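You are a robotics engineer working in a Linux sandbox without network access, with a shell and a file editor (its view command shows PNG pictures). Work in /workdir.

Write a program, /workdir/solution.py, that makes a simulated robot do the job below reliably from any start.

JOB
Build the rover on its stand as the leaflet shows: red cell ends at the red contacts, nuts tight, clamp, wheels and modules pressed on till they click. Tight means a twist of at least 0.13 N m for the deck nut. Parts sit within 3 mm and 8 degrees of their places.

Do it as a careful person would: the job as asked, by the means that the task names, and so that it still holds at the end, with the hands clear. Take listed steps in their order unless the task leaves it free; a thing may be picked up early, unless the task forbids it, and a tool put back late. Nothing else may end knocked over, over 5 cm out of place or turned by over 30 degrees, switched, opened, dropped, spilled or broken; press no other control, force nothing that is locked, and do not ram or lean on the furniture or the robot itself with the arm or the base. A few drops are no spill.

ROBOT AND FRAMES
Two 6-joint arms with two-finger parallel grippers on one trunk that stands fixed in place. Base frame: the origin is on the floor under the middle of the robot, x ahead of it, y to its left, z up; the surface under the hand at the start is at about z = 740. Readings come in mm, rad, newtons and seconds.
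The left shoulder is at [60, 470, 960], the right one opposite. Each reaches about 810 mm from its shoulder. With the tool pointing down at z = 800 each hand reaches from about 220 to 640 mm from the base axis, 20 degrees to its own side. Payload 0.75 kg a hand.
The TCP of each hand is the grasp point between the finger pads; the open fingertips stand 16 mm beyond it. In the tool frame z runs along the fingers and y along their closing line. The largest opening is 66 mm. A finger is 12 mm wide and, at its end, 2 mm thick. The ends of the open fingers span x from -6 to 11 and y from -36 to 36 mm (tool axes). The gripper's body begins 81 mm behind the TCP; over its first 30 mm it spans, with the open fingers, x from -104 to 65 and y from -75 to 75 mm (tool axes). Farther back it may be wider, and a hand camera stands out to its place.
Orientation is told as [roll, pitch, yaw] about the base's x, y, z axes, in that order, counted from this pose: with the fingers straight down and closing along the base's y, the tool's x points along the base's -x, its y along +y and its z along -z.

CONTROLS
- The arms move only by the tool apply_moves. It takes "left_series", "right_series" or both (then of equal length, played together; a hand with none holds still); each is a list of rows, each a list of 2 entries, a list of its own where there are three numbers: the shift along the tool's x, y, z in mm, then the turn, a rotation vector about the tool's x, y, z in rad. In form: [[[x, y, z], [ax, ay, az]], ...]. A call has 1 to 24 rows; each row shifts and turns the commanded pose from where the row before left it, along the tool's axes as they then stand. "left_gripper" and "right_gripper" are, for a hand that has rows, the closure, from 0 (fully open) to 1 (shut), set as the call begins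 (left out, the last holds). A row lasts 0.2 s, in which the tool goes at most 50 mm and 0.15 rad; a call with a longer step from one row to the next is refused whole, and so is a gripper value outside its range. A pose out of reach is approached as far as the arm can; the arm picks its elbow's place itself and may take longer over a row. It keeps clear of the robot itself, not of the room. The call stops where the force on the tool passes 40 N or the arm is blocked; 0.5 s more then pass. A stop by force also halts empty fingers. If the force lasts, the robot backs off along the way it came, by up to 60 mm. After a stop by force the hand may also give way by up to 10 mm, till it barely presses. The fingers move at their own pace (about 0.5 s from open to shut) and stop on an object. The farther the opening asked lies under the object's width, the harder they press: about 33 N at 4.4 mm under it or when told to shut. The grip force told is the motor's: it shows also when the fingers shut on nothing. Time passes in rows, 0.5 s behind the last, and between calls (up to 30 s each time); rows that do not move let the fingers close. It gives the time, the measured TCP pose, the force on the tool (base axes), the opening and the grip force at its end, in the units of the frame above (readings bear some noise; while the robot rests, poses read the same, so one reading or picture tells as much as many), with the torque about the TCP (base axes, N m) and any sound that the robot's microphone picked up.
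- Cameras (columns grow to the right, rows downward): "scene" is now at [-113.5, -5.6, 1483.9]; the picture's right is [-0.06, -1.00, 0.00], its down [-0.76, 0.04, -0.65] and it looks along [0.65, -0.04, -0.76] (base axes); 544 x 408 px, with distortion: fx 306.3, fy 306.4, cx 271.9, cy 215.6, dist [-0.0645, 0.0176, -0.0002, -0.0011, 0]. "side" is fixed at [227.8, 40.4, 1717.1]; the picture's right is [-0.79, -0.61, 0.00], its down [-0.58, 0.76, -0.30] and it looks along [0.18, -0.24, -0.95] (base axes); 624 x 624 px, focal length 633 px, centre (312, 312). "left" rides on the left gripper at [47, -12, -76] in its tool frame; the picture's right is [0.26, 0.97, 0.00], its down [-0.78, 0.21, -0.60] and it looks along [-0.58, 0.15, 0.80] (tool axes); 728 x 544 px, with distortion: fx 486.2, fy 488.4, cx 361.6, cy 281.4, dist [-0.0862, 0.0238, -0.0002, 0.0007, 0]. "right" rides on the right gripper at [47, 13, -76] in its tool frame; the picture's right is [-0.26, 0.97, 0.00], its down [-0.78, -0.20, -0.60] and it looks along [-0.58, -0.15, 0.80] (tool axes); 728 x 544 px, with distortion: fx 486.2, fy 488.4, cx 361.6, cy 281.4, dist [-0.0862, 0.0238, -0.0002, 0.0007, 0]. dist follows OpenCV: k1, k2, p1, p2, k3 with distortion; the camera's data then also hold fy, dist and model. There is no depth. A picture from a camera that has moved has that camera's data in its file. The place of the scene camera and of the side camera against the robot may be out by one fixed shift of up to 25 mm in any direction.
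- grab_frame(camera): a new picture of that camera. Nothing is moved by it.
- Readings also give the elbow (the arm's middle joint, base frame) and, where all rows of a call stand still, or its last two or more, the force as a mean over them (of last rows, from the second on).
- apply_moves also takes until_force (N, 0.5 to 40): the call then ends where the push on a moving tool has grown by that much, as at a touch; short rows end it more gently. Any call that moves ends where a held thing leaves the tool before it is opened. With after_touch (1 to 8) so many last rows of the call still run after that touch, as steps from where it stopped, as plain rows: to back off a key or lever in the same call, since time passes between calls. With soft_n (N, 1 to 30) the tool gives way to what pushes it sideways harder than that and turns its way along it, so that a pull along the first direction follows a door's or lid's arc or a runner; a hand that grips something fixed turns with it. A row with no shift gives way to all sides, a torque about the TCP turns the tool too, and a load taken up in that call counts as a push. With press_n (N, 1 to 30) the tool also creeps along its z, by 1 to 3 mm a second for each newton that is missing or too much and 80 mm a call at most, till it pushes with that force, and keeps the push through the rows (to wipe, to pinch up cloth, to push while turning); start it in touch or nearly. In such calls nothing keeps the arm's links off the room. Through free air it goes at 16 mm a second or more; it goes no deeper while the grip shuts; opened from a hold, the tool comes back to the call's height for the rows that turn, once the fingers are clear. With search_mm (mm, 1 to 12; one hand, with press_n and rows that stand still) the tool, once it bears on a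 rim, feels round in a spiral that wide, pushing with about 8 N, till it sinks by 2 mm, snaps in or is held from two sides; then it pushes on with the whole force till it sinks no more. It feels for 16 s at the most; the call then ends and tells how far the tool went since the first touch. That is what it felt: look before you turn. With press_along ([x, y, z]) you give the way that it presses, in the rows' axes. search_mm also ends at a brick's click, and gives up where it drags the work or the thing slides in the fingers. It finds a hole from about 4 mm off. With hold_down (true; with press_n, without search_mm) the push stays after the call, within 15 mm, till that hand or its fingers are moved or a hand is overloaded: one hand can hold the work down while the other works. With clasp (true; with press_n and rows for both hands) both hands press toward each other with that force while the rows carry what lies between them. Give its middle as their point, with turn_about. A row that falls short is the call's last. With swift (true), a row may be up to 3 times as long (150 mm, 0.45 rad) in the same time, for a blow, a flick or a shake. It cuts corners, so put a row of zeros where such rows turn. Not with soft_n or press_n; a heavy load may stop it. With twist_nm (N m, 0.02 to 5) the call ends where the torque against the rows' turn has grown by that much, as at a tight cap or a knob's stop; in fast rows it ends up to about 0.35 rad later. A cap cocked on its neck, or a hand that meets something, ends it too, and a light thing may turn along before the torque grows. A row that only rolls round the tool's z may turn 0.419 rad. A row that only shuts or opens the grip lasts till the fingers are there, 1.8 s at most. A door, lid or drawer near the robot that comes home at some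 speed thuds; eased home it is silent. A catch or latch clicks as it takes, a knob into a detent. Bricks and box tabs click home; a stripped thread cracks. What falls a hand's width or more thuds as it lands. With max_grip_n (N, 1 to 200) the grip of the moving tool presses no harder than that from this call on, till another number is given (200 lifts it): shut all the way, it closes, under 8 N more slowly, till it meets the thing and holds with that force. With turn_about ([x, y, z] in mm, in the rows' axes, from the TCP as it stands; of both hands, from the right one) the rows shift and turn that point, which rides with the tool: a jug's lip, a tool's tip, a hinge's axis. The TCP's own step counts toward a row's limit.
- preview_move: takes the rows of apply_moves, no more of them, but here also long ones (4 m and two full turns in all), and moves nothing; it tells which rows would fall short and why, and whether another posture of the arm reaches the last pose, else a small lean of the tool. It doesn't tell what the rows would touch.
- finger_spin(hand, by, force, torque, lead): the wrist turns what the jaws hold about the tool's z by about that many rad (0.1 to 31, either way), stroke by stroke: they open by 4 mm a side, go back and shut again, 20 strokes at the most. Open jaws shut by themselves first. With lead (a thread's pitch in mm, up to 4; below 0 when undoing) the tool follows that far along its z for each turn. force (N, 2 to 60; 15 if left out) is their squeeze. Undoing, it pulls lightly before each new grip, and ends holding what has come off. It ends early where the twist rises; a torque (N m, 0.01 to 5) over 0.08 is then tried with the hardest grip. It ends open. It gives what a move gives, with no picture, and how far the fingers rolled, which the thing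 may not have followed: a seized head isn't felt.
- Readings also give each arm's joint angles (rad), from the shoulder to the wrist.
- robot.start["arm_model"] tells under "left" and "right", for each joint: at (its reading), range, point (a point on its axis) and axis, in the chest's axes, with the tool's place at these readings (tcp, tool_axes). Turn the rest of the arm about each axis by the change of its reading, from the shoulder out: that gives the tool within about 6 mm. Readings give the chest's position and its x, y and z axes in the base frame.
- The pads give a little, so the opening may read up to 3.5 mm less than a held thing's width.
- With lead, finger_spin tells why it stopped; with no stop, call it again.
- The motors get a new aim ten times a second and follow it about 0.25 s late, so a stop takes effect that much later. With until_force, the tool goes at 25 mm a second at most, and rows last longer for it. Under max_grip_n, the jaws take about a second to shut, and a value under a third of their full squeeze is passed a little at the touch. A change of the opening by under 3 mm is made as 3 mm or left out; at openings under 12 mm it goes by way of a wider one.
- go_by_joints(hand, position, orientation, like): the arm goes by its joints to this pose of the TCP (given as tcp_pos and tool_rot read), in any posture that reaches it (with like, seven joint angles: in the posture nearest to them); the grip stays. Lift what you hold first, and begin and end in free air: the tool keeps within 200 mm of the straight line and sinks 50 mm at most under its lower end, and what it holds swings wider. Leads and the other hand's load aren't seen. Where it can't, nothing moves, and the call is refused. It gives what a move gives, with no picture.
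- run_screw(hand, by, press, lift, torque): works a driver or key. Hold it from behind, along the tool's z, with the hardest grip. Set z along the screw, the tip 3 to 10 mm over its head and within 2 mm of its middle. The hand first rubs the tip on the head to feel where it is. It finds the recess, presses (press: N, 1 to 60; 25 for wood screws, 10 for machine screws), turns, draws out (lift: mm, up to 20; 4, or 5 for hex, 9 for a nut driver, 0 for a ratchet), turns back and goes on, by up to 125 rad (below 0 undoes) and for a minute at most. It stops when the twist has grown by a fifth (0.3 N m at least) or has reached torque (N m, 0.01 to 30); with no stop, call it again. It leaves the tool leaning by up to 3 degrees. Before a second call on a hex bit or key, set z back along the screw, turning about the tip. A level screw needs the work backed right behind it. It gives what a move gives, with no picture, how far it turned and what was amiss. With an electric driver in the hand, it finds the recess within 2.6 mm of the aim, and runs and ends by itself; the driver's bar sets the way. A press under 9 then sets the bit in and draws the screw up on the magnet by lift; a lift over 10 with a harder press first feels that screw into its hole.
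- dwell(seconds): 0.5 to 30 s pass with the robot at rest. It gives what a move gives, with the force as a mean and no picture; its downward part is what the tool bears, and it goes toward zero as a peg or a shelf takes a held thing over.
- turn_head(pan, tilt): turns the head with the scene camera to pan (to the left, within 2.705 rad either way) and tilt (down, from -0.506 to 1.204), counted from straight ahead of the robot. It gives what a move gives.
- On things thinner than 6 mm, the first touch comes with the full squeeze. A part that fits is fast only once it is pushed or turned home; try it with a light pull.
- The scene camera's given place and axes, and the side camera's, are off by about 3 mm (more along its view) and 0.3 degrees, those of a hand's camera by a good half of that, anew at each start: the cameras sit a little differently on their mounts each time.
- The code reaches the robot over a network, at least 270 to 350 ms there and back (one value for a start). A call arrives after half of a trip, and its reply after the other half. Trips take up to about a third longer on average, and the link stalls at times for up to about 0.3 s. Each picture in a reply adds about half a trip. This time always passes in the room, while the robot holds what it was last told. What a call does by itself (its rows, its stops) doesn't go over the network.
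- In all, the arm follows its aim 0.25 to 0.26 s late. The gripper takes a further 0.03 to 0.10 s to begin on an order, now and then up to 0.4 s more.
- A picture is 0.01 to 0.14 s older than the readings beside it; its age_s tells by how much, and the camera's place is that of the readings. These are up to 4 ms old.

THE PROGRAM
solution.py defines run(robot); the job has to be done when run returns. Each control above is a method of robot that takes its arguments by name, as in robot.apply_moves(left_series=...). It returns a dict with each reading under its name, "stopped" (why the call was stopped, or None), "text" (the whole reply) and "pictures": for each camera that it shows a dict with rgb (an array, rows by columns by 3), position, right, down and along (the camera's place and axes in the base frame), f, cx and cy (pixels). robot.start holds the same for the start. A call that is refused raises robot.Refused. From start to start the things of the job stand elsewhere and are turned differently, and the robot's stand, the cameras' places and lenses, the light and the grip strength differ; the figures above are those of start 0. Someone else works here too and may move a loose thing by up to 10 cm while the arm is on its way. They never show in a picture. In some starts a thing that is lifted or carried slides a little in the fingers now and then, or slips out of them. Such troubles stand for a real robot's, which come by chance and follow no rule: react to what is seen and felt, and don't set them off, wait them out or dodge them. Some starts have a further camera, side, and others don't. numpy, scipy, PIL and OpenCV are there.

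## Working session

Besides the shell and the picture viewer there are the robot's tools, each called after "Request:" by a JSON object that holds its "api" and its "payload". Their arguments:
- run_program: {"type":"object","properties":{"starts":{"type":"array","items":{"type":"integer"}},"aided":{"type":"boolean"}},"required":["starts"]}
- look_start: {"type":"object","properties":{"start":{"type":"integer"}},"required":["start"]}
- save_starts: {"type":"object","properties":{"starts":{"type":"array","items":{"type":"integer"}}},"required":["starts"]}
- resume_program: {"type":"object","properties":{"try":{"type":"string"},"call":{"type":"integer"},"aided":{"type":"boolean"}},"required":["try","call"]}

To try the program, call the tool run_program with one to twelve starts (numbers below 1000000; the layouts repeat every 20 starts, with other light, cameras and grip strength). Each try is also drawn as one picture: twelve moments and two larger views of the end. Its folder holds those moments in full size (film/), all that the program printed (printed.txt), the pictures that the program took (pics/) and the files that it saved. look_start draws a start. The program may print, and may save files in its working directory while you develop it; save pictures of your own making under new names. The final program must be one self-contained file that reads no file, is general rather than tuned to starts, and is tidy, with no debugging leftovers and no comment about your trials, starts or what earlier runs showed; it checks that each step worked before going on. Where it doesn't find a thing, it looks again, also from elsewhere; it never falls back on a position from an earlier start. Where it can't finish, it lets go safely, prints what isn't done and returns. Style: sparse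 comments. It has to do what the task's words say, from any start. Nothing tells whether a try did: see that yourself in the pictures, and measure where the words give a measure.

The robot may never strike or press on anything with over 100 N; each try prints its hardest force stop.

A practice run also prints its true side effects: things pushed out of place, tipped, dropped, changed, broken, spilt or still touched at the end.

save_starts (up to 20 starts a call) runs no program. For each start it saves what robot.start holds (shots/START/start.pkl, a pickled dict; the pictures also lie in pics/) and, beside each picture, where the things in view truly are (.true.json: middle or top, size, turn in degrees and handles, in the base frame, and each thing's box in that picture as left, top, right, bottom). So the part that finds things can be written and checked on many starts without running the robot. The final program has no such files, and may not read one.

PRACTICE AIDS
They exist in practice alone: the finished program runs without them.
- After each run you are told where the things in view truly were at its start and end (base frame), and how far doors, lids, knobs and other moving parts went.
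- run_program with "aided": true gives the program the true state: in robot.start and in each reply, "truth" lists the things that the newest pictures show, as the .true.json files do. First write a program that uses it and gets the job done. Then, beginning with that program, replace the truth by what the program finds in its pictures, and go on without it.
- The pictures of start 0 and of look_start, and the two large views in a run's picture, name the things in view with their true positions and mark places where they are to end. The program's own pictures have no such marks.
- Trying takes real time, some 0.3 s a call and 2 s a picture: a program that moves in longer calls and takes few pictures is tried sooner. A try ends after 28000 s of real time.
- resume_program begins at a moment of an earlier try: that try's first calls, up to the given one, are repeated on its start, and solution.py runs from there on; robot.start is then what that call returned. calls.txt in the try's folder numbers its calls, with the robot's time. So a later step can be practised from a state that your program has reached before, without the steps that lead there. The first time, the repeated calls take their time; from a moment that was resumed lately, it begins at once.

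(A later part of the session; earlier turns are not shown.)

```bash
cd /workdir; cat src/a_*.py src/b_*.py src/e_*.py
```

```text
"""Builds the rover kit on its stand.

The station and the parts are described by boxes and cylinders. Their edges are fitted to the hand
cameras' pictures, which gives the true pose of the hand and of every part in the station's frame.
Lengths are in mm, angles in rad.
"""
import itertools
from functools import lru_cache

import cv2
import numpy as np
from scipy.linalg import block_diag
from scipy.spatial import ConvexHull
from scipy.spatial.transform import Rotation

cv2.setNumThreads(1)
PI = np.pi
EX, EY, EZ = np.eye(3)
DOWN, ORIGIN = np.diag([-1., 1., -1.]), np.eye(4)


class Trouble(Exception):
    """A step did not work out."""


class Stopped(Trouble):
    """The robot ended a move by itself."""


# ---------------------------------------------------------------- geometry

def rx(a):
    c, s = np.cos(a), np.sin(a)
    return np.array([[1, 0, 0], [0, c, -s], [0, s, c]])


def ry(a):
    c, s = np.cos(a), np.sin(a)
    return np.array([[c, 0, s], [0, 1, 0], [-s, 0, c]])


def rz(a):
    c, s = np.cos(a), np.sin(a)
    return np.array([[c, -s, 0], [s, c, 0], [0, 0, 1]])


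def pose(p=(0, 0, 0), R=None):
    T = np.eye(4)
    T[:3, 3] = p
    if R is not None:
        T[:3, :3] = R
    return T


def inv(T):
    return pose(-T[:3, :3].T @ T[:3, 3], T[:3, :3].T)


def apply(T, P):
    return np.asarray(P, float) @ T[:3, :3].T + T[:3, 3]


def shifted(T, d):
    return pose(T[:3, 3] + d, T[:3, :3])


def norm(v):
    return np.linalg.norm(v, axis=-1)


def unit(v):
    return v / np.maximum(norm(v), 1e-9)[..., None]


def wrap(a, period=2 * PI):
    return (a + period / 2) % period - period / 2


def rotation(v):
    return cv2.Rodrigues(np.asarray(v, float))[0]


def rotvec(R):
    return Rotation.from_matrix(R).as_rotvec()


def step(d):
    """Pose of a small motion [shift, rotation vector]."""
    return pose(d[:3], rotation(d[3:]))


def change(A, B):
    """The motion, in A's axes, that takes A to B."""
    D = inv(A) @ B
    return np.r_[D[:3, 3], rotvec(D[:3, :3])]


def blend(A, B, f):
    return A @ step(change(A, B) * f)


def adjoint(T):
    """Carries a small motion from T's own axes to those that T is given in."""
    R = T[:3, :3]
    return np.block([[R, np.cross(T[:3, 3], R.T).T], [np.zeros((3, 3)), R]])


def spread(shift, turn):
    return np.diag(np.r_[np.ones(3) * shift, np.ones(3) * turn] ** 2)


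def sliding(shift, lever):
    """Covariance of a level slide."""
    return spread([shift, shift, .01], [1e-5, 1e-5, shift / lever])


def heading(v):
    return np.arctan2(v[1], v[0])


def angle(a, b):
    return np.arccos(np.clip(unit(np.asarray(a, float)) @ unit(np.asarray(b, float)), -1, 1))


def swing(a, b):
    """The least rotation that takes direction a to direction b."""
    axis = np.cross(a, b)
    if norm(axis) < 1e-6:
        axis = np.cross(a, EX if abs(a[0]) < .9 else EY)
    return rotation(unit(axis) * angle(a, b))


# ---------------------------------------------------------------- shapes

BOX, ROD, LINE = range(3)
AXES = {'x': ry(PI / 2), 'y': rx(-PI / 2), 'z': np.eye(3)}


def box(x, y, z, colour, turn=0.):
    lo, hi = np.sort([x, y, z], axis=1).T
    return [(BOX, (lo + hi) / 2, rz(turn), (hi - lo) / 2, colour)]


def rod(at, span, radius, colour, axis='z'):
    """A cylinder along an axis; `at` holds its two other coordinates."""
    centre = np.insert(np.array(at, float), 'xyz'.index(axis), np.mean(span))
    return [(ROD, centre, AXES[axis], np.array([radius, radius, abs(span[1] - span[0]) / 2]), colour)]


def plate(x, y, z, r, colour):
    inner_x, inner_y = (x[0] + r, x[1] - r), (y[0] + r, y[1] - r)
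    corners = [rod(at, z, r, colour)[0] for at in itertools.product(inner_x, inner_y)]
    return box(inner_x, y, z, colour) + box(x, inner_y, z, colour) + corners


def turned(solids, R):
    return [(kind, R @ centre, R @ axes, half, colour) for kind, centre, axes, half, colour in solids]


def line(a, b, z, colour):
    a, b = np.array([*a, z], float), np.array([*b, z], float)
    return [(LINE, (a + b) / 2, rz(heading(b - a)), np.array([norm(b - a) / 2, 0, 0]), colour)]


def outline(x, y, colour, corner=6):
    return sum([line((u, y[0] + corner), (u, y[1] - corner), 0, colour) for u in x]
               + [line((x[0] + corner, v), (x[1] - corner, v), 0, colour) for v in y], [])


class Shape:
    """A union of solids, with points sampled along their bevelled edges. Blunt solids have no edges to go by."""
    PITCH = 1.2

    def __init__(self, solids, blunt=(), bevel=0.):
        self.kind, self.centre, self.axes, self.half, self.colour = (np.array(c) for c in zip(*solids, *blunt))
        self.sharp = np.arange(len(self.kind)) < len(solids)
        rows = [np.c_[np.full(len(e), i), np.arange(len(e)), e]
                for i in range(len(solids)) for e in self._edges(self.kind[i], self.half[i])]
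        rows = np.vstack(rows)
        self.owner, self.rank = rows[:, 0].astype(int), rows[:, 1].astype(int)
        axes, self.bevel = self.axes[self.owner], np.minimum(bevel, .3 * self.half.min(1))[self.owner]
        self.points = self.centre[self.owner] + np.einsum('nij,nj->ni', axes, rows[:, 2:5])
        self.along, self.face_a, self.face_b = (np.einsum('nij,nj->ni', axes, rows[:, k:k + 3]) for k in (5, 8, 11))
        P = np.vstack([self.corners(i) for i in range(len(self.kind))])
        self.hull = P[ConvexHull(P).vertices]

    def corners(self, i):
        rim = [(np.cos(t), np.sin(t)) for t in np.arange(24) * PI / 12]
        outline_ = rim if self.kind[i] == ROD else itertools.product((-1, 1), (-1, 1))
        return np.array([(x, y, z) for x, y in outline_ for z in (-1, 1)]) * self.half[i] @ self.axes[i].T + self.centre[i]

    def _run(self, half):
        n = int((2 * half - .8) / self.PITCH)
        return (np.arange(n) - (n - 1) / 2) * self.PITCH

    def _edges(self, kind, h):
        def pack(*columns):
            return np.hstack(np.broadcast_arrays(*columns))
        eye = np.eye(3)
        if kind == LINE:
            yield pack(np.outer(self._run(h[0]), EX), EX, EZ, EZ)
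        elif kind == BOX:
            for k, a, b in itertools.product(range(3), (-1, 1), (-1, 1)):
                u, v = a * eye[k - 1], b * eye[k - 2]
                if h[k] > 1.1:
                    yield pack(np.outer(self._run(h[k]), eye[k]) + (u + v) * h, eye[k], u, v)
        else:
            t = np.linspace(0, 2 * PI, max(12, int(2 * PI * h[0] / self.PITCH)), endpoint=False)
            out = np.c_[np.cos(t), np.sin(t), 0 * t]
            for end in (-1, 1) if h[2] > .1 else (1,):
                yield pack(out * h[0] + end * h[2] * EZ, np.cross(EZ, out), out, end * EZ)

    def edges(self, eye):
        """Points, tangents, owners and ranks of the edges that face an eye, and how their bevels shift them."""
        a, b = (((eye - self.points) * face).sum(1) for face in (self.face_a, self.face_b))
        share = np.where(np.minimum(a, b) > 0, .5, (a > b) == (a + b > 0))[:, None]
        inset = -self.bevel[:, None] * (share * self.face_a + (1 - share) * self.face_b)
        found = [[column[np.maximum(a, b) > 0] for column in (self.points, self.along, self.owner, self.rank, inset)]]
        for i in np.flatnonzero(self.sharp & (self.kind == ROD) & (self.half[:, 2] > 1.1)):
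            e, r = (eye - self.centre[i]) @ self.axes[i], self.half[i, 0]
            if norm(e[:2]) > 1.5 * r:
                run = self._run(self.half[i, 2])
                for side in (-1, 1):
                    t = heading(e) + side * np.arccos(r / norm(e[:2]))
                    P = (np.outer(run, EZ) + [r * np.cos(t), r * np.sin(t), 0]) @ self.axes[i].T + self.centre[i]
                    found.append((P, 0 * P + self.axes[i][:, 2], np.full(len(P), i), np.arange(len(P)), 0 * P))
        return [np.concatenate(c) for c in zip(*found)]


class Scene:
    """Placed shapes, for casting rays and measuring clearances."""

    def __init__(self, bodies):
        columns = []
        for n, (shape, T) in enumerate(bodies):
            k = shape.kind != LINE
            columns.append((shape.kind[k], apply(T, shape.centre[k]), T[:3, :3] @ shape.axes[k], shape.half[k],
                            shape.colour[k], np.full(k.sum(), n), np.flatnonzero(k)))
        self.kind, self.centre, self.axes, self.half, self.colour, self.body, self.index = (
            np.concatenate(c) for c in zip(*columns))
        self.radius = norm(self.half)

    def cast(self, eye, rays):
        """Range, solid (-1: none) and surface normal of the first hit of unit rays."""
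        to = self.centre - eye
        ray, solid = np.nonzero(rays @ to.T > np.where(norm(to) > self.radius, np.sqrt(
            np.maximum((to ** 2).sum(1) - self.radius ** 2, 0)), -1e9))
        o = np.einsum('nji,nj->ni', self.axes, -to)[solid]
        d = np.einsum('nji,nj->ni', self.axes[solid], rays[ray])
        d[np.abs(d) < 1e-9] = 1e-9
        h, round_ = self.half[solid], self.kind[solid] == ROD
        near, far = -o / d - h / np.abs(d), -o / d + h / np.abs(d)
        a, b = d[:, 0] ** 2 + d[:, 1] ** 2, o[:, 0] * d[:, 0] + o[:, 1] * d[:, 1]
        root = b * b - a * (o[:, 0] ** 2 + o[:, 1] ** 2 - h[:, 0] ** 2)
        root = np.sign(root) * np.sqrt(np.abs(root))
        near[round_, :2], far[round_, :2] = ((-b - root) / a)[round_, None], ((-b + root) / a)[round_, None]
        t = near.max(1)
        hits = np.flatnonzero((t < far.min(1)) & (t > 0))
        hits = hits[np.argsort(-t[hits])]
        first = np.full(len(rays), -1)
        first[ray[hits]] = hits
        met = first >= 0
        k = first[met]
        face = near[k].argmax(1)
        n = -np.eye(3)[face] * np.sign(d[k])
        wall = round_[k] & (face < 2)
        n[wall] = unit((o[k] + d[k] * t[k, None]) * [1, 1, 0])[wall]
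        reach, which, normal = np.full(len(rays), 1e4), np.full(len(rays), -1), np.tile(EZ, (len(rays), 1))
        reach[met], which[met], normal[met] = t[k], solid[k], np.einsum('nij,nj->ni', self.axes[solid[k]], n)
        return reach, which, normal

    def distance(self, P, limit=30.):
        """Distance of each point from the nearest solid (negative inside), up to a limit."""
        gap = (P ** 2).sum(1)[:, None] - 2 * P @ self.centre.T + (self.centre ** 2).sum(1)
        point, solid = np.nonzero(gap < (self.radius + limit) ** 2)
        q = np.einsum('nji,nj->ni', self.axes[solid], P[point] - self.centre[solid])
        round_ = self.kind[solid] == ROD
        q[round_, 0] = norm(q[round_, :2])
        q = np.abs(q) - self.half[solid]
        q[round_, 1] = -1e3
        out = np.full(len(P), float(limit))
        np.minimum.at(out, point, norm(np.maximum(q, 0)) + np.minimum(q.max(1), 0))
        return out


# ---------------------------------------------------------------- the kit

GREY, GREEN, BLUE, RED, BLACK = (147, 149, 152), (83, 121, 102), (58, 88, 140), (188, 64, 60), (40, 40, 42)
WHITE, GOLD, STEEL, CREAM = (215, 213, 208), (200, 165, 80), (215, 215, 210), (222, 220, 212)
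YELLOW, ORANGE, BRASS, PURPLE = (222, 182, 55), (225, 150, 58), (200, 165, 90), (85, 60, 130)
BOARD, NAVY, SLATE, DARK, CHIP = (55, 110, 77), (25, 45, 55), (45, 75, 115), (52, 50, 51), (60, 61, 65)
BOTH = (-1, 1)
TABLE_Z, FLOOR_Z, MAT_X, MAT_Y = -8., 24.1, (-135.4, 133.4), 350.
STUDS = [(73.05, -34.), (73.05, 34.), (-73.05, -44.), (-73.05, 44.)]
CELL_SEATS = {-21.: -1, -57.: 1}
HOLDER = (19., -308.4)


def around(middle, half):
    return middle - half, middle + half


def disc(at, z, radius, colour):
    return rod(at, around(z, .04), radius, colour)


def socket(x, y, height, wall=2.):
    long_x = (x[0] - wall, x[1] + wall)
    return sum([box(long_x, (v, v + s * wall), (0, height), DARK) + box((u, u + s * wall), y, (0, height), DARK)
                for u, v, s in zip(x, y, BOTH)], [])


def mat_solids():
    s = plate(MAT_X, around(0, MAT_Y), (TABLE_Z, 0), 10, GREY) + outline((-132.4, 130.1), around(0, 346.4), GOLD)
    fields = [(85.8, 112.1, -220.1, -110.5), (72.9, 109.3, -330.3, -294.7), (-4.3, 64.1, -267.3, -201.6),
              (.9, 33.2, -336.5, -280.7), (-114.4, -32, -277.3, -193.4), (47, 123.2, 111.2, 189.2),
              (-120.4, -82.1, 258.5, 322.2), (-120.4, -82.1, 195.5, 235.2)]
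    for side in BOTH:
        fields += [(-51.2, 21.2, *around(side * 146.2, 26)), (-115.2, -62.9, *around(side * 142.1, 19.9))]
        for way in BOTH:
            s += box(around(-89 + way * 19.1, 2.4), around(side * 142.2, 11), (0, 4), DARK)
            s += rod((30.1 + way * 21, -234.3 + side * 19), (0, 14), 2.2, (110, 110, 105))
            for x in (65.2, 105.2):
                s += box(around(x + way * 10.9, 2.3), around(150.2 + side * 24, 4), (0, 5.8), DARK)
    s += sum([rod((22 + x, 275.5 + y), (0, 12.2), 3, GREY) for x in (-55, 55) for y in (-35, 35)], [])
    s += socket(around(HOLDER[0], 5), around(HOLDER[1], 11), 7, 3)
    return s + sum([outline(f[:2], f[2:], WHITE) for f in fields], [])


def chassis_solids():
    z = FLOOR_Z
    s = plate((-83, 83), (-55, 55), (20.1, z), 8.4, BLUE) + plate((38.05, 50.05), (-18, 18), (z, 45.3), 2, BLUE)
    for x in (1., 69.1):
        s += rod((x, 0), (z, 29), 2.6, STEEL) + disc((x, 0), z, 4.1, BLACK)
    for at in STUDS:
        s += rod(at, (z, 53.7), 2.35, BLUE) + rod(at, (53.7, 65.6), 2.45, STEEL)
    for g in BOTH:
        s += box((-5.4, -2.5), (g * 26.5, g * 53.7), (z, 32.4), BLUE)
        s += box((58.5, 61.5), (g * 26.5, g * 53.7), (z, 32.4), BLUE)
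        s += box((-2.5, 58.5), (g * 26.5, g * 29.6), (z, 37), BLUE)
        s += box((-2.5, 58.5), (g * 50.4, g * 53.7), (z, 29.2), BLUE)
        s += rod((44.05, g * 12), (45.3, 52.5), 2.4, BLUE)
        for x, red in CELL_SEATS.items():
            s += box(around(x, 12), (g * 33.1, g * 36.2), (z, 38.9), RED if g == red else BLACK)
            for way in BOTH:
                s += box(around(x + way * 10.9, 1.3), (g * 19, g * 29), (z, 34.4), BLUE)
    return s


def deck_solids():
    s = plate((-83, 83), (-55, 55), (-2, 0), 8, BOARD) + box(around(45, 3.6), around(-42.2, 3.6), (0, 1), CHIP)
    s += rod((-1, 0), (0, 22.1), 7.8, NAVY) + disc((-1, 0), 22.1, 7, WHITE)
    s += rod((-9, -34), (0, 4.9), 10, DARK) + disc((-9, -34), 4.9, 7.4, BOARD)
    for x, y, half_x, half_y, height in ((54.5, 0, 2.9, 21.4, 4.3), (31.5, 0, 2.9, 25.4, 4.3), (1.5, 33, 2.9, 9.4, 4.3),
                                         (-19.5, 33, 2.9, 13.4, 4.3), (-61, 0, 4.4, 10.4, 5.8)):
        s += socket(around(x, half_x), around(y, half_y), height)
    return s + sum([disc(at, 0, 2.9, DARK) for at in STUDS], [])


def module_solids(half_x, half_y, rows, long_row, short_row, colour):
    return (plate(around(0, half_x), around(0, half_y), (-1.5, 0), 1.5, colour)
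            + box(around(-rows, 2.5), around(0, long_row), (-13.5, -1.5), DARK)
            + box(around(rows, 2.5), around(0, short_row), (-13.5, -1.5), DARK))


class Kind:
    """A sort of part. A round one has its axis along z.

    rests: the part's directions that can point up when it lies on the table; the usual ones first.
    pinches: middle, closing direction and width of each way to hold it.
    flips: turns that leave it as it was.
    """

    def __init__(self, name, shape, colour, rests, pinches, flips=(), round_=False):
        self.name, self.shape, self.colour, self.round = name, shape, colour, round_
        self.rests = [unit(np.array(r, float)) for r in rests]
        self.pinches, self.flips = pinches, [np.eye(3), *flips]
        self.size, self.girth = norm(shape.hull).max(), np.median(np.ptp(shape.hull, axis=0))

    def alike(self, T, spins=24):
        """The poses that put the part just where T does."""
        turns = [np.eye(3)]
        if self.round:
            level = heading(T[2, :2]) if norm(T[2, :2]) > .02 else -heading(T[:2, 0]) * np.sign(T[2, 2])
            turns = [rz(level + a) for a in np.arange(spins) * 2 * PI / spins]
        return np.array([T @ pose(R=R @ F) for R in turns for F in self.flips])

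    def nearest(self, T, like):
        """The pose alike to T that is turned least from another."""
        poses = [T @ pose(R=F) for F in self.flips]
        if self.round:
            poses = [pose(P[:3, 3], swing(like[:3, 2], P[:3, 2]) @ like[:3, :3]) for P in poses]
        return max(poses, key=lambda P: np.trace(P[:3, :3].T @ like[:3, :3]))

    def off(self, T, goal):
        """Distance and angle between two poses of the part."""
        d = change(self.nearest(goal, T), T)
        return norm(d[:3]), norm(d[3:])


MAT, CHASSIS = Shape(mat_solids()), Shape(chassis_solids())
STATION = Shape(mat_solids() + chassis_solids())
TABLE = Shape(box((-203, 600), (-900, 900), (-38, TABLE_Z), GREEN))
BENCH = Shape(mat_solids() + chassis_solids(), box((-200, 165), (-430, 430), (-20, TABLE_Z), GREEN))
STAND = Shape(box((-70, 75), (-40, 40), (0, 20), BLACK))
SURROUNDS = Shape([(BOX, np.array([165., 0, TABLE_Z]) + ry(.3) @ [80, 0, 170], ry(.3), np.array([80., 250, 170]), WHITE)]
                  + box((168, 330), (255, 600), (TABLE_Z, 45), DARK) + box((200, 330), (-600, -255), (TABLE_Z, 45), DARK))

MOTOR = Kind('motor', Shape(box((-26, 14), (-10, 10), (-11, 11), YELLOW) + rod((0, 0), (-17.3, -8), 4.9, YELLOW, 'y')
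                            + rod((0, 0), (-27.8, -16), 3, WHITE, 'y'),
                            rod((0, 0), (-42.3, -26), 9.9, STEEL, 'x') + rod((0, 0), (-46.2, -42.3), 9.9, DARK, 'x'), 1.2),
             YELLOW, [EZ, -EZ, -EY], [((x, 0, z), EY, 20) for x in (-12, -2) for z in (-7.5, -5, 0, 5, 7.5)]
             + [((-18, 0, 0), EZ, 22)])
WHEEL = Kind('wheel', Shape(rod((0, 0), (-8, 8), 25.9, DARK) + disc((0, 0), 8, 20, CREAM) + disc((0, 0), -8, 20, CREAM)
                            + disc((0, 0), 8.05, 4, GREY) + disc((0, 0), -8.05, 7, (235, 130, 85)), bevel=1.5),
             DARK, [EX, EZ, -EZ], [((0, 0, 0), EY, 51.5)], round_=True)
CELL = Kind('cell', Shape(rod((0, 0), (-32.3, 21), 9, ORANGE) + rod((0, 0), (21, 32.3), 9, RED)
                          + disc((0, 0), 32.3, 4.2, STEEL) + disc((0, 0), -32.3, 6.9, STEEL)),
            ORANGE, [EX, EZ, -EZ], [((0, 0, z), EY, 18) for z in (0, -8, 8)], round_=True)
CLAMP = Kind('clamp', Shape(plate((-7.05, 7.05), (-49.1, 49.1), (-5, 5), 3.4, CREAM)
                            + sum([disc((0, 12 * s), 5 * t, 2.9, DARK) for s in BOTH for t in BOTH], [])),
             CREAM, [EZ, EX], [((0, y, 0), EX, 14.1) for y in (0, -14, 14)] + [((0, 0, 0), EZ, 10)],
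             [rx(PI), ry(PI), rz(PI)])
SPACER = Kind('spacer', Shape(rod((0, 0), (-17, 17), 6.5, BRASS) + sum([disc((0, 0), 17 * s, 3.3, (45, 30, 8)) for s in BOTH], [])),
              BRASS, [EZ, EX], [((0, 0, z), EY, 13) for z in (4, 10)], [rx(PI)], True)
NUT = Kind('nut', Shape(rod((0, 0), (-4.1, 4.1), 10.9, DARK) + rod((0, 0), (-8, -4.1), 6.5, DARK)
                        + sum([disc((0, 0), z, 2.8, (42, 32, 12)) for z in (-8, 4.1)], [])),
           DARK, [EZ, -EZ, EX], [((0, 0, z), EY, 21.8) for z in (0, 2)], round_=True)
DECK = Kind('deck', Shape(deck_solids()), BOARD, [EZ], [((-1, 0, 13), rz(a)[:, 0], 15.8) for a in np.arange(12) * PI / 12])
CONTROLLER = Kind('controller', Shape(
    module_solids(14, 26, 11.5, 25, 21, PURPLE) + box((-3.7, 3.7), (17, 25), (0, 3.2), STEEL)
    + box((-6.4, 6.4), (-24, -14.2), (0, 2.5), STEEL) + box(around(0, 4.4), around(2, 4.4), (0, 1), CHIP, PI / 4)),
    PURPLE, [EZ, -EZ, EX, -EX], [((0, 0, -3.5), EX, 28), ((0, 0, -1), EY, 52)])
DRIVER = Kind('driver', Shape(module_solids(13, 14, 10.5, 13, 9, RED) + box((-6.4, 6.4), (-2.5, 10.5), (0, 8.3), DARK)
                              + rod((0, -9), (0, 7), 2.9, WHITE)),
              RED, [EZ, EX, -EX, EY, -EY, -EZ], [((0, 0, -3.5), EX, 26), ((0, 0, -1), EY, 28)])
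SOUNDER = Kind('sounder', Shape(rod((0, 0), (-6, 6), 11, CREAM) + rod((0, 0), (-11.5, -5), 6.9, DARK)
                                + disc((0, 0), 6, 6, GOLD) + disc((0, 0), 6.05, 1.8, DARK), bevel=1.),
               CREAM, [EZ, EX, -EZ], [((0, 0, 0), EY, 22)], round_=True)
RANGE = Kind('range sensor', Shape(turned(plate((-11, 11), (-22.5, 22.5), (-1.6, 0), 1.8, SLATE), ry(PI / 2))
                                   + box((-7.4, .6), (-10, 10), (-25, -11), DARK)
                                   + sum([rod((13 * s, 0), (-12.5, -1.6), 8, STEEL, 'x') for s in BOTH], [])),
             SLATE, [(1, 0, .26), EX, -EX, EZ], [((-.8, 0, 2), EY, 45)])
```

```bash
cd /workdir; cat src/c_*.py src/d_*.py
```

```text
# ---------------------------------------------------------------- pictures

TONES = np.array([[1 / 3, 1 / 3, 1 / 3], [1., -1, 0], [0, -1, 1.]])


def tones(rgb):
    """Log brightness and two log colour ratios."""
    return np.log(np.asarray(rgb, np.float32) + 14) @ TONES.T.astype(np.float32)


def sample(image, uv):
    flat = uv.reshape(-1, 2).astype(np.float32)
    rows = np.resize(flat, (len(flat) // 512 + 1, 512, 2))
    out = cv2.remap(image, rows, None, cv2.INTER_LINEAR, borderMode=cv2.BORDER_REPLICATE)
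    return out.reshape(-1, *image.shape[2:])[:len(flat)].reshape(*uv.shape[:-1], *image.shape[2:]).astype(np.float32)


class View:
    """A picture; T is its camera's pose in the frame that things are looked for in."""

    def __init__(self, picture):
        self.rgb = cv2.GaussianBlur(np.ascontiguousarray(picture['rgb']), (0, 0), .7)
        self.focal = np.array([picture['f'], picture.get('fy', picture['f'])])
        self.middle = np.array([picture['cx'], picture['cy']])
        self.dist = np.array(picture.get('dist', np.zeros(5)), float)
        axes = np.array([picture['right'], picture['down'], picture['along']]).T
        self.T = pose(picture['position'], Rotation.from_matrix(axes).as_matrix())
        self.free = np.zeros(self.rgb.shape[:2], np.uint8)
        self.free[3:-3, 3:-3] = 1

    def pixel(self, X):
        """Pixels of points given in the camera's axes."""
        z = np.maximum(X[..., 2], 1.)
        x, y = X[..., 0] / z, X[..., 1] / z
        k1, k2, p1, p2, k3 = self.dist
        r = np.minimum(x * x + y * y, 1.5)
        return np.stack([x * k + 2 * p1 * x * y + p2 * (r + 2 * x * x),
                         y * k + 2 * p2 * x * y + p1 * (r + 2 * y * y)], -1) * self.focal + self.middle

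    def project(self, P):
        return self.pixel(apply(inv(self.T), P))

    def rays(self, uv):
        K = np.array([[self.focal[0], 0, self.middle[0]], [0, self.focal[1], self.middle[1]], [0, 0, 1]])
        xy = cv2.undistortPoints(np.asarray(uv, float).reshape(-1, 1, 2), K, self.dist)[:, 0]
        return unit(np.c_[xy, np.ones(len(xy))]) @ self.T[:3, :3].T

    def on_level(self, uv, z):
        d = self.rays(uv)
        return self.T[:3, 3] + d * ((z - self.T[2, 3]) / d[:, 2:])

    def shows(self, uv):
        u, v = np.moveaxis(np.clip(uv, 0, np.array(self.free.shape[::-1]) - 1).round().astype(int), -1, 0)
        return self.free[v, u] > 0


def shaded(scene, which, normal):
    return scene.colour[which] * (.5 + .5 * np.clip(normal[:, 2:], -.2, 1))


class Edges:
    """The visible edge points of one placed shape, each with the like edges that lie near it in a picture."""
    KEPT, FINEST = 4, .28

    def __init__(self, view, shape, T, others, reach, most=900, pitch=4.):
        eye = view.T[:3, 3]
        P, along, owner, rank, inset = shape.edges(apply(inv(T), eye))
        to_camera = inv(view.T) @ T
        X = apply(to_camera, P)
        stride = np.maximum(1, np.round(pitch * X[:, 2] / view.focal[0] / shape.PITCH))
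        keep = np.flatnonzero((X[:, 2] > 20) & (rank % stride == 0) & view.shows(view.pixel(X)))
        keep = keep[np.linspace(0, len(keep) - 1, min(len(keep), int(2.5 * most))).astype(int)]
        P, along, owner, inset = P[keep], along[keep], owner[keep], inset[keep]
        sight = apply(T, P) - eye
        far = norm(sight)
        side = np.cross(unit(sight), along @ T[:3, :3].T)
        good = norm(side) > .3
        side = unit(side) * (far / view.focal[0])[:, None]
        scene = Scene([(shape, T)] + list(others))
        thin = shape.kind[owner] == LINE
        on_own, colours = thin, []
        for s in (-.35, .35, -.9, .9):
            hit, which, normal = scene.cast(eye, unit(sight + s * side))
            own = (which >= 0) & (scene.body[which] == 0) & (scene.index[which] == owner)
            good &= own | (hit > far - (1.5 if abs(s) < .5 else 6))
            on_own = on_own | own & (abs(s) < .5)
            colours.append(tones(shaded(scene, which, normal)))
        expect = np.where(thin[:, None], tones(shape.colour[owner]), colours[3]) - colours[2]
        good &= on_own & (norm(expect) > .1)
        keep = np.flatnonzero(good)
        keep = keep[np.linspace(0, len(keep) - 1, min(len(keep), most)).astype(int)]
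        self.points, self.owner, thin, self.expect = (P + inset)[keep], owner[keep], thin[keep], expect[keep]
        X = apply(to_camera, self.points)
        self.uv = view.pixel(X)
        slope = np.stack([view.pixel(X + .01 * axis) - self.uv for axis in to_camera[:3, :3].T], -1) / .01
        tangent = unit(np.einsum('nij,nj->ni', slope, along[keep]))
        self.normal = np.c_[-tangent[:, 1], tangent[:, 0]]
        self.normal *= np.sign(np.einsum('ni,nij,nj->n', self.normal, slope, side[keep] @ T[:3, :3]))[:, None]
        coarse = np.maximum(1, self.FINEST * view.focal[0] / X[:, 2:])
        pull = np.einsum('ni,nij->nj', self.normal / coarse, slope)
        self.normal *= coarse
        self.J = np.c_[pull, np.cross(self.points, pull)]
        self._search(view, tangent, thin, reach)

    def _search(self, view, tangent, thin, reach):
        s = np.arange(-reach - 4, reach + 5)
        across = self.uv[:, None] + s[:, None] * self.normal[:, None]
        rgb = sum(sample(view.rgb, across + k * tangent[:, None]) for k in (-1.5, 0, 1.5)) / 3
        tone = tones(rgb)

        def filtered(v):
            rise = v[:, 4:-2] - v[:, 2:-4] + .5 * (v[:, 5:-1] - v[:, 1:-5])
            return np.where(thin[:, None, None], 2 * v[:, 3:-3] - v[:, 6:] - v[:, :-6], rise)
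        seen, plain = filtered(tone), filtered(rgb)
        size = norm(self.expect)[:, None]
        match = (seen * self.expect[:, None]).sum(2) / size
        mid = match[:, 1:-1]
        alike = np.maximum(mid, 0) / (norm(seen[:, 1:-1]) + 1e-6)
        merit = alike ** 2 * mid ** 2 / (mid ** 2 + (.04 + .15 * np.minimum(size, 1)) ** 2)
        merit *= (mid >= match[:, :-2]) & (mid > match[:, 2:]) & view.shows(across[:, 4:-4])
        best = np.argsort(-merit, 1)[:, :self.KEPT]
        self.merit = np.take_along_axis(merit, best, 1)
        rows = np.arange(len(best))[:, None]
        a, b, c = ((plain[rows, best + k] * plain[rows, best + 1]).sum(2) for k in range(3))
        self.offset = best - reach + np.clip((a - c) / np.minimum(2 * (a - 2 * b + c), -1e-6), -.9, .9)


class Fit:
    """Pose of a shape that agrees best with the pictures, starting from T with covariance cov (its own axes).

    The edge points together count for no more than `worth` independent ones.
    """
    NOISE = 1.6

    def __init__(self, shape, T, cov, views, others=(), tries=1200, most=900, worth=1e4):
        self.T, start = T, T
        stiff = np.linalg.inv(cov)
        self.info, self.count, self.score, self.share = np.zeros((6, 6)), 0, 0., 0.
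        for first in (True, False, False):
            sets = [Edges(v, shape, self.T, others, 5, most) for v in views]
            J = np.vstack([e.J for e in sets])
            if len(J) < 8:
                return
            reach = int(np.clip(2.5 * np.sqrt(np.percentile(((J @ cov) * J).sum(1), 70)), 5, 36))
            if first and reach > 5:
                sets = [Edges(v, shape, self.T, others, reach, most) for v in views]
            offset, merit = np.vstack([e.offset for e in sets]), np.vstack([e.merit for e in sets])
            before, excess = change(start, self.T), max(1, len(J) / worth)
            seeds = self._seeds(J, offset, merit, cov, reach, tries) if first else [np.zeros(6)]
            results = [self._settle(J, offset, merit, stiff * excess, before, d, first) for d in seeds]
            self.score, d, weight = max(results, key=lambda r: r[0])
            self.T = self.T @ step(d)
            self.info = J.T @ (J * weight[:, None]) / self.NOISE ** 2 / max(excess, len(J) / 120)
            self.count, self.share = len(J), weight.mean()
            if not first and np.percentile(np.abs(J @ d), 90) < 1:
                break

    @staticmethod
    def _seeds(J, offset, merit, cov, reach, tries):
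        few = np.linspace(0, len(J) - 1, min(len(J), 300)).astype(int)
        grid = np.arange(-reach - 1, reach + 2)
        table = (merit[few, :, None] * np.exp(-.5 * ((grid - offset[few, :, None]) / (1 + reach / 10)) ** 2)).max(1)
        table[:, [0, -1]] = 0
        z = np.random.default_rng(0).normal(size=(tries, 6)) * np.linspace(0, 1.3, tries)[:, None] ** .3
        d = z @ np.linalg.cholesky(cov).T
        moved = J[few] @ d.T
        score = np.take_along_axis(table, np.clip(moved.round().astype(int) + reach + 1, 0, len(grid) - 1), 1).sum(0)
        seeds = [np.zeros(6)]
        for _ in range(7):
            k = score.argmax()
            seeds.append(d[k])
            score[np.abs(moved - moved[:, k:k + 1]).mean(0) < 1 + reach / 12] = -1
        return seeds

    def _settle(self, J, offset, merit, stiff, before, d, wide):
        for width in (3.5, 2.8, 2.2, 1.7, 1.3, 1., 1.) if wide else (1.5, 1.2, 1., .9, .9):
            miss = offset - (J @ d)[:, None]
            like = merit / (1 + (miss / width) ** 2 / 2) ** 2
            pick = like.argmax(1)[:, None]
            weight, aim = np.take_along_axis(like, pick, 1)[:, 0], np.take_along_axis(offset, pick, 1)[:, 0]
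            w = weight / (self.NOISE * width) ** 2
            d = np.linalg.solve(J.T @ (J * w[:, None]) + stiff, J.T @ (w * aim) - stiff @ before)
        return weight.sum() - (d + before) @ stiff @ (d + before) * .5, d, weight


def misfit(seen, expected, hue=.06, darker=.36, brighter=.2):
    """How badly tones agree with the expected ones."""
    d = seen - expected
    off = (d[..., 1] ** 2 + d[..., 2] ** 2) / (hue + .2 * norm(expected[..., 1:])) ** 2
    return np.log1p((off + (d[..., 0] / np.where(d[..., 0] < 0, darker, brighter)) ** 2) / 2)


def unlikeness(seen, rgb, white):
    """Misfit of tones with a colour that may be paled by glare, or mirror the light if it is bright."""
    rgb = np.asarray(rgb, np.float32)
    plain, pale, mirror = (misfit(seen, tones(np.minimum(c, white)))
                           for c in (rgb, rgb + 34, rgb * np.where(rgb[..., :1] > 150, 2.3, .7)))
    return np.minimum(np.minimum(plain, 2.5), .15 + np.minimum(pale, mirror))


def skin(shape, T, eye, n=16):
    """Points of a placed shape that an eye sees, their colours, and the area that each stands for."""
    R = swing(EZ, T[:3, 3] - eye)
    X = (apply(T, shape.hull) - eye) @ R
    flat = X[:, :2] / np.maximum(X[:, 2:], 1)
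    low, size = flat.min(0), np.ptp(flat, axis=0)
    grid = (np.indices((n, n)).reshape(2, -1).T + .5) / n * size + low
    rays = unit(np.c_[grid, np.ones(n * n)]) @ R.T
    scene = Scene([(shape, T)])
    reach, which, normal = scene.cast(eye, rays)
    met = which >= 0
    return ((eye + rays * reach[:, None])[met], shaded(scene, which, normal)[met],
            size.prod() * (norm(T[:3, 3] - eye) / n) ** 2)


def rough_fit(shape, cov, view):
    """Where near the origin the grey, green and blue of a large shape agree best with a picture."""
    P, expected, _ = skin(shape, np.eye(4), view.T[:3, 3] * [1, 1, 0] + [0, 0, 2000], 130)
    rng, seen, expected = np.random.default_rng(0), tones(view.rgb), tones(expected)
    chance = norm(view.project(P) - view.middle) < 1.2 * norm(view.middle)
    chances = [(norm(expected - tones(colour)) < .05) * (chance + .01) for colour in (GREY, GREEN, BLUE)]
    keep = np.concatenate([rng.choice(len(P), count, p=p / p.sum()) for p, count in zip(chances, (300, 200, 150))])
    P, expected, stiff, middle = P[keep], expected[keep], np.linalg.inv(cov), np.zeros(6)
    for count in [3000] + [400] * 10:
        d = rng.multivariate_normal(middle, cov, count)
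        uv = view.project(P @ Rotation.from_rotvec(d[:, 3:]).as_matrix().transpose(0, 2, 1) + d[:, None, :3])
        tone, shown = sample(seen, uv), view.shows(uv)
        white = ((tone - expected) * shown[..., None]).sum(1, keepdims=True) / (shown.sum(1)[:, None, None] + 1)
        merit = .8 - misfit(tone - white, expected, .12, .5, .3)
        score = (merit * shown).sum(1) - ((d @ stiff) * d).sum(1)
        best = d[np.argsort(-score)[:20]]
        middle, cov = best[:5].mean(0), .15 * cov + 1.2 * np.cov(best.T)
    return step(middle), score.max() / len(P)


# ---------------------------------------------------------------- arms

UPPER_ARM, CRANK = np.hypot(60, 300), np.arctan2(60, 300)
FOREARM, HAND, STRETCH, WIDEST = 300., 199.7, 592., 66.
LOW = np.array([-2.4, -1.5, .2, -2.6, .22, -2.95])
HIGH = np.array([2.4, 1.19, 2.6, 2.6, 2.15, 2.95])
STIFFNESS = np.array([250., 280., 220., 65., 75., 65.])
SAG = np.array([0, .0026, .0023, .005, .005, 0])
IDLE_PLAY = np.array([.0025, .001, .0005, .003, .004, .004])
SHIFT_NOISE, TURN_NOISE = .3, .0025
LEVER = np.array([550., 550., 350., 200., 200., 60.])
STILL = [[0., 0., 0.], [0., 0., 0.]]


class Arm:
    """One arm in terms of its own readings.

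    Friction lets each joint rest anywhere in a band around its command. The middle and the width of that band
    are learnt while the arm moves, and commands are led ahead by them.
    """

    def __init__(self, rig, side):
        self.rig, self.side, self.name = rig, side, 'left' if side > 0 else 'right'
        self.shoulder = np.array([60., 470. * side, 960.])
        self.signs = np.array([-side, 1, 1, -side, 1, -side])
        self.band = np.repeat([0., 1.], 6)
        self.doubt = np.diag(np.repeat([.003, .2], 6)) ** 2
        self.aim = self.q = self.width = self.torque = self.force = None
        self.lost = True

    def links(self, q):
        """Tool pose, and a point and the axis of each joint."""
        waist = rz(q[0])
        fore = waist @ ry(q[1] + q[2])
        rolled = fore @ rz(q[3])
        R = rolled @ ry(q[4]) @ rz(q[5])
        elbow = self.shoulder + waist @ ry(q[1] + CRANK)[:, 2] * UPPER_ARM
        wrist = elbow + fore[:, 2] * FOREARM
        return (pose(wrist + R[:, 2] * HAND, R), np.array([self.shoulder] * 2 + [elbow] + [wrist] * 3),
                np.array([EZ, waist[:, 1], waist[:, 1], fore[:, 2], rolled[:, 1], R[:, 2]]))

    def tool(self, q):
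        return self.links(q)[0]

    def jacobian(self, q, point=None):
        T, points, axes = self.links(q)
        return np.c_[np.cross(axes, (T[:3, 3] if point is None else point) - points), axes].T

    def weight_torque(self, q):
        T, points, axes = self.links(q)
        middles = np.array([points[1:3].mean(0), points[2:4].mean(0), T[:3, 3] - 110 * T[:3, 2]])
        carried = np.array([[0, 0, 0], [1, 1, 1], [0, 1, 1], [0, 0, 1], [0, 0, 1], [0, 0, 0]]) * [7.8, 5.9, 8.8]
        return np.einsum('jm,jmi,ji->j', carried, np.cross(middles - points[:, None], -EZ), axes) / 1000

    def joints(self, T):
        """Joint angles for tool poses, and how far the wrist then is from the shoulder."""
        w = T[..., :3, 3] - T[..., :3, 2] * HAND - self.shoulder
        far = norm(w)
        bend = np.arccos(np.clip((far ** 2 - UPPER_ARM ** 2 - FOREARM ** 2) / (2 * UPPER_ARM * FOREARM), -1, 1))
        q1 = np.arctan2(w[..., 1], w[..., 0])
        q2 = np.arctan2(norm(w[..., :2]), w[..., 2]) - CRANK - np.arctan2(
            FOREARM * np.sin(bend), UPPER_ARM + FOREARM * np.cos(bend))
        pitch = q2 + bend + CRANK
        out, across = np.stack([np.cos(q1), np.sin(q1), 0 * q1], -1), np.stack([-np.sin(q1), np.cos(q1), 0 * q1], -1)
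        c, s = np.cos(pitch)[..., None], np.sin(pitch)[..., None]
        M = np.stack([out * c - EZ * s, across, out * s + EZ * c], -2) @ T[..., :3, :3]
        return np.stack([q1, q2, bend + CRANK, np.arctan2(M[..., 1, 2], M[..., 0, 2]),
                         np.arccos(np.clip(M[..., 2, 2], -1, 1)), np.arctan2(M[..., 2, 1], -M[..., 2, 0])], -1), far

    def read(self, reply):
        def get(key):
            return np.array(reply[self.name + '_' + key], float)
        q = get('joint angles')[[0, 1, 3, 4, 5, 6]] * self.signs
        T, J = self.tool(q), self.jacobian(q)
        told = Rotation.from_euler('xyz', get('tool_rot')).as_matrix() @ DOWN
        miss = np.r_[get('tcp_pos') - T[:3, 3], rotvec(told @ T[:3, :3].T)]
        trust = J.T / np.repeat([.1, .0007], 3) ** 2
        self.q = q + np.linalg.solve(trust @ J + np.eye(6) / .0006 ** 2, trust @ miss)
        self.force, self.width = get('force'), float(get('gripper_width'))
        self.torque = J.T @ np.r_[self.force / 1000, get('moment')]

    def play(self, q, band=None):
        """How far the joints sag from their commands, and the half widths of their bands."""
        band = self.band if band is None else band
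        load = self.weight_torque(q)
        return load * SAG + band[..., :6], (np.abs(load) * .0021 + IDLE_PLAY) * band[..., 6:]

    def order_for(self, q, way=0):
        """The command that brings the joints to q when they move in the given ways (0: keeps them there)."""
        sag, half = self.play(q)
        return q - sag + way * half

    def scatter(self, shift, turn):
        """Covariance of the joints for a scatter of the tool's pose."""
        back = np.linalg.inv(self.jacobian(self.q))
        return back @ spread(shift, turn) @ back.T

    def learn(self, before, turned):
        sag, half = self.play(self.q)
        moved, off = self.q - before, self.q - self.command - sag
        travel = np.abs(moved) @ LEVER
        self.doubt[:6, :6] += np.diag(IDLE_PLAY + half / 3) ** 2 * min(.06 + travel / 400, .4) ** 2
        self.doubt[:6, :6] += self.scatter(.05, TURN_NOISE * 1.3 * turned)
        self.doubt[6:, 6:] += np.eye(6) * (.01 + min(travel / 4000, .05)) ** 2
        slid = (np.abs(moved) > .0016) & (moved * off < .3 * half * np.abs(moved))
        way = np.where(slid, np.sign(moved), -np.sign(off))
        used = slid | (np.abs(off) > half)
        H = np.c_[np.eye(6), np.diag(-way * half / self.band[6:])][used]
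        noise = (self.scatter(SHIFT_NOISE, 0) + np.eye(6) * .0006 ** 2)[used][:, used]
        gain = self.doubt @ H.T @ np.linalg.inv(H @ self.doubt @ H.T + noise)
        self.band += gain @ (off + way * half)[used]
        self.doubt -= gain @ H @ self.doubt
        self.band[6:] = np.clip(self.band[6:], .4, 1.8)

    @property
    def command(self):
        return self.joints(self.aim)[0]

    def resume(self):
        """Sets the command anew; in free air only."""
        order = self.order_for(self.q)
        self.aim, self.lost = self.tool(order), False
        self.rig.call('go_by_joints', hand=self.name, position=self.aim[:3, 3].tolist(),
                      orientation=Rotation.from_matrix(self.aim[:3, :3] @ DOWN).as_euler('xyz').tolist(),
                      like=np.insert(order * self.signs, 2, 0).tolist())

    def rows(self, orders, pace):
        """Rows of apply_moves that lead through the given commands, each with the pose commanded at its end."""
        rows, aim, q = [], self.aim, self.command
        for goal in orders:
            goal = np.clip(goal, LOW - .06, HIGH + .025)
            whole, count = change(aim, self.tool(goal)), 1
            straight = norm(whole[3:]) < 1e-5 and norm(whole[:3]) < 40
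            while True:
                poses = [aim @ step(whole * f) if straight else self.tool(q + (goal - q) * f)
                         for f in np.linspace(0, 1, count + 1)]
                steps = np.array([change(a, b) for a, b in zip(poses, poses[1:])])
                over = max(norm(steps[:, :3]).max() / pace, norm(steps[:, 3:]).max() / .145)
                if over <= 1:
                    break
                count = max(count + 1, int(count * over))
            for T in poses[1:]:
                d = change(aim, T)
                d = np.r_[d[:3].round(1), d[3:].round(4) * (not straight)]
                aim = aim @ step(d)
                rows.append(([d[:3].tolist(), d[3:].tolist()], aim))
            q = goal
        return rows

    def send(self, orders, pace=40., **options):
        rows = self.rows(orders, pace)
        for first in range(0, len(rows), 24):
            series, aims = zip(*rows[first:first + 24])
            reply = self.rig.call('apply_moves', **{self.name + '_series': list(series)}, **options)
            self.aim = aims[-1]
            if reply['stopped']:
                self.aim, self.lost = self.tool(self.q), True
                raise Stopped(reply['stopped'])

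    def slide(self, path, pace=40., **options):
        """Moves the joints along a path, making up for their friction."""
        before = [self.q, *path]
        orders = [self.order_for(b, np.clip((b - a) * 250, -1, 1)) for a, b in zip(before, path)]
        self.send(orders, pace, **options)

    def nudge(self, q, point, weights, free=True):
        """Makes a small move to q. The weights (base axes) tell which errors count at a point of the tool.

        Aims scatter, and more so when they turn. So commands are tried on the friction model first.
        """
        rng, before = np.random.default_rng(0), self.q
        J, wanted = self.jacobian(before, apply(self.tool(before), point)), q - before
        sag, half = self.play(before, rng.multivariate_normal(self.band, self.doubt, 24))
        led = self.tool(self.order_for(before + wanted, np.clip(wanted * 400, -1, 1)))
        options = []
        for turned, aim in enumerate((shifted(self.aim, J[:3] @ wanted), led)):
            order = self.joints(aim)[0]
            back = np.linalg.inv(self.jacobian(order))
            noise = rng.normal(size=(24, 6)) * np.repeat([SHIFT_NOISE, TURN_NOISE * 1.4 * turned], 3)
            rest, d = order + sag + (noise - noise.mean(0)) @ back.T, np.zeros(3)
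            for width in (2.5, 1.2, .5, .2):
                tries = d + rng.normal(size=(200, 3)) * width * np.linspace(0, 1, 200)[:, None] ** .3
                middle = rest + (tries @ back[:, :3].T)[:, None]
                miss = (np.clip(before, middle - half, middle + half) - before - wanted) @ (weights @ J).T
                cost = (miss ** 2).sum(2).mean(1) + .002 * (tries ** 2).sum(1)
                d = tries[cost.argmin()]
            options.append((cost.min() + .06 * turned, turned, shifted(aim, d)))
        _, turned, aim = min(options, key=lambda o: o[0])
        self.send([self.joints(aim)[0]], 2.5)
        if free:
            self.learn(before, turned)

    def pushing(self, q, point, force, way=None):
        """The command under which the joints, on their way to q, push there with a force (base axes)."""
        J = self.jacobian(q, apply(self.tool(q), point))
        way = np.clip((q - self.q) * 600, -1, 1) if way is None else way
        return self.order_for(q, way) + J[:3].T @ force / 1000 / STIFFNESS

    def open_to(self, width, wait=3, **options):
        self.rig.call('apply_moves', **{self.name + '_series': [STILL] * wait,
                                        self.name + '_gripper': float(np.clip(1 - width / WIDEST, 0, 1))}, **options)


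class Rig:
    """The robot, with the latest readings of both arms."""

    def __init__(self, robot):
        self.robot, self.clicks = robot, 0
        self.arms = Arm(self, 1), Arm(self, -1)
        for arm in self.arms:
            arm.read(robot.start)

    def call(self, control, **arguments):
        try:
            reply = getattr(self.robot, control)(**arguments)
        except self.robot.Refused as why:
            raise Trouble(f'{control} was refused: {why}')
        for arm in self.arms:
            arm.read(reply)
        heard = reply['text'].lower().partition('heard:')[2].partition('\n')[0]
        self.clicks += 'snap' in heard or 'click' in heard
        return reply

    def picture(self, camera):
        return self.robot.grab_frame(camera=camera)['pictures'][camera]
```

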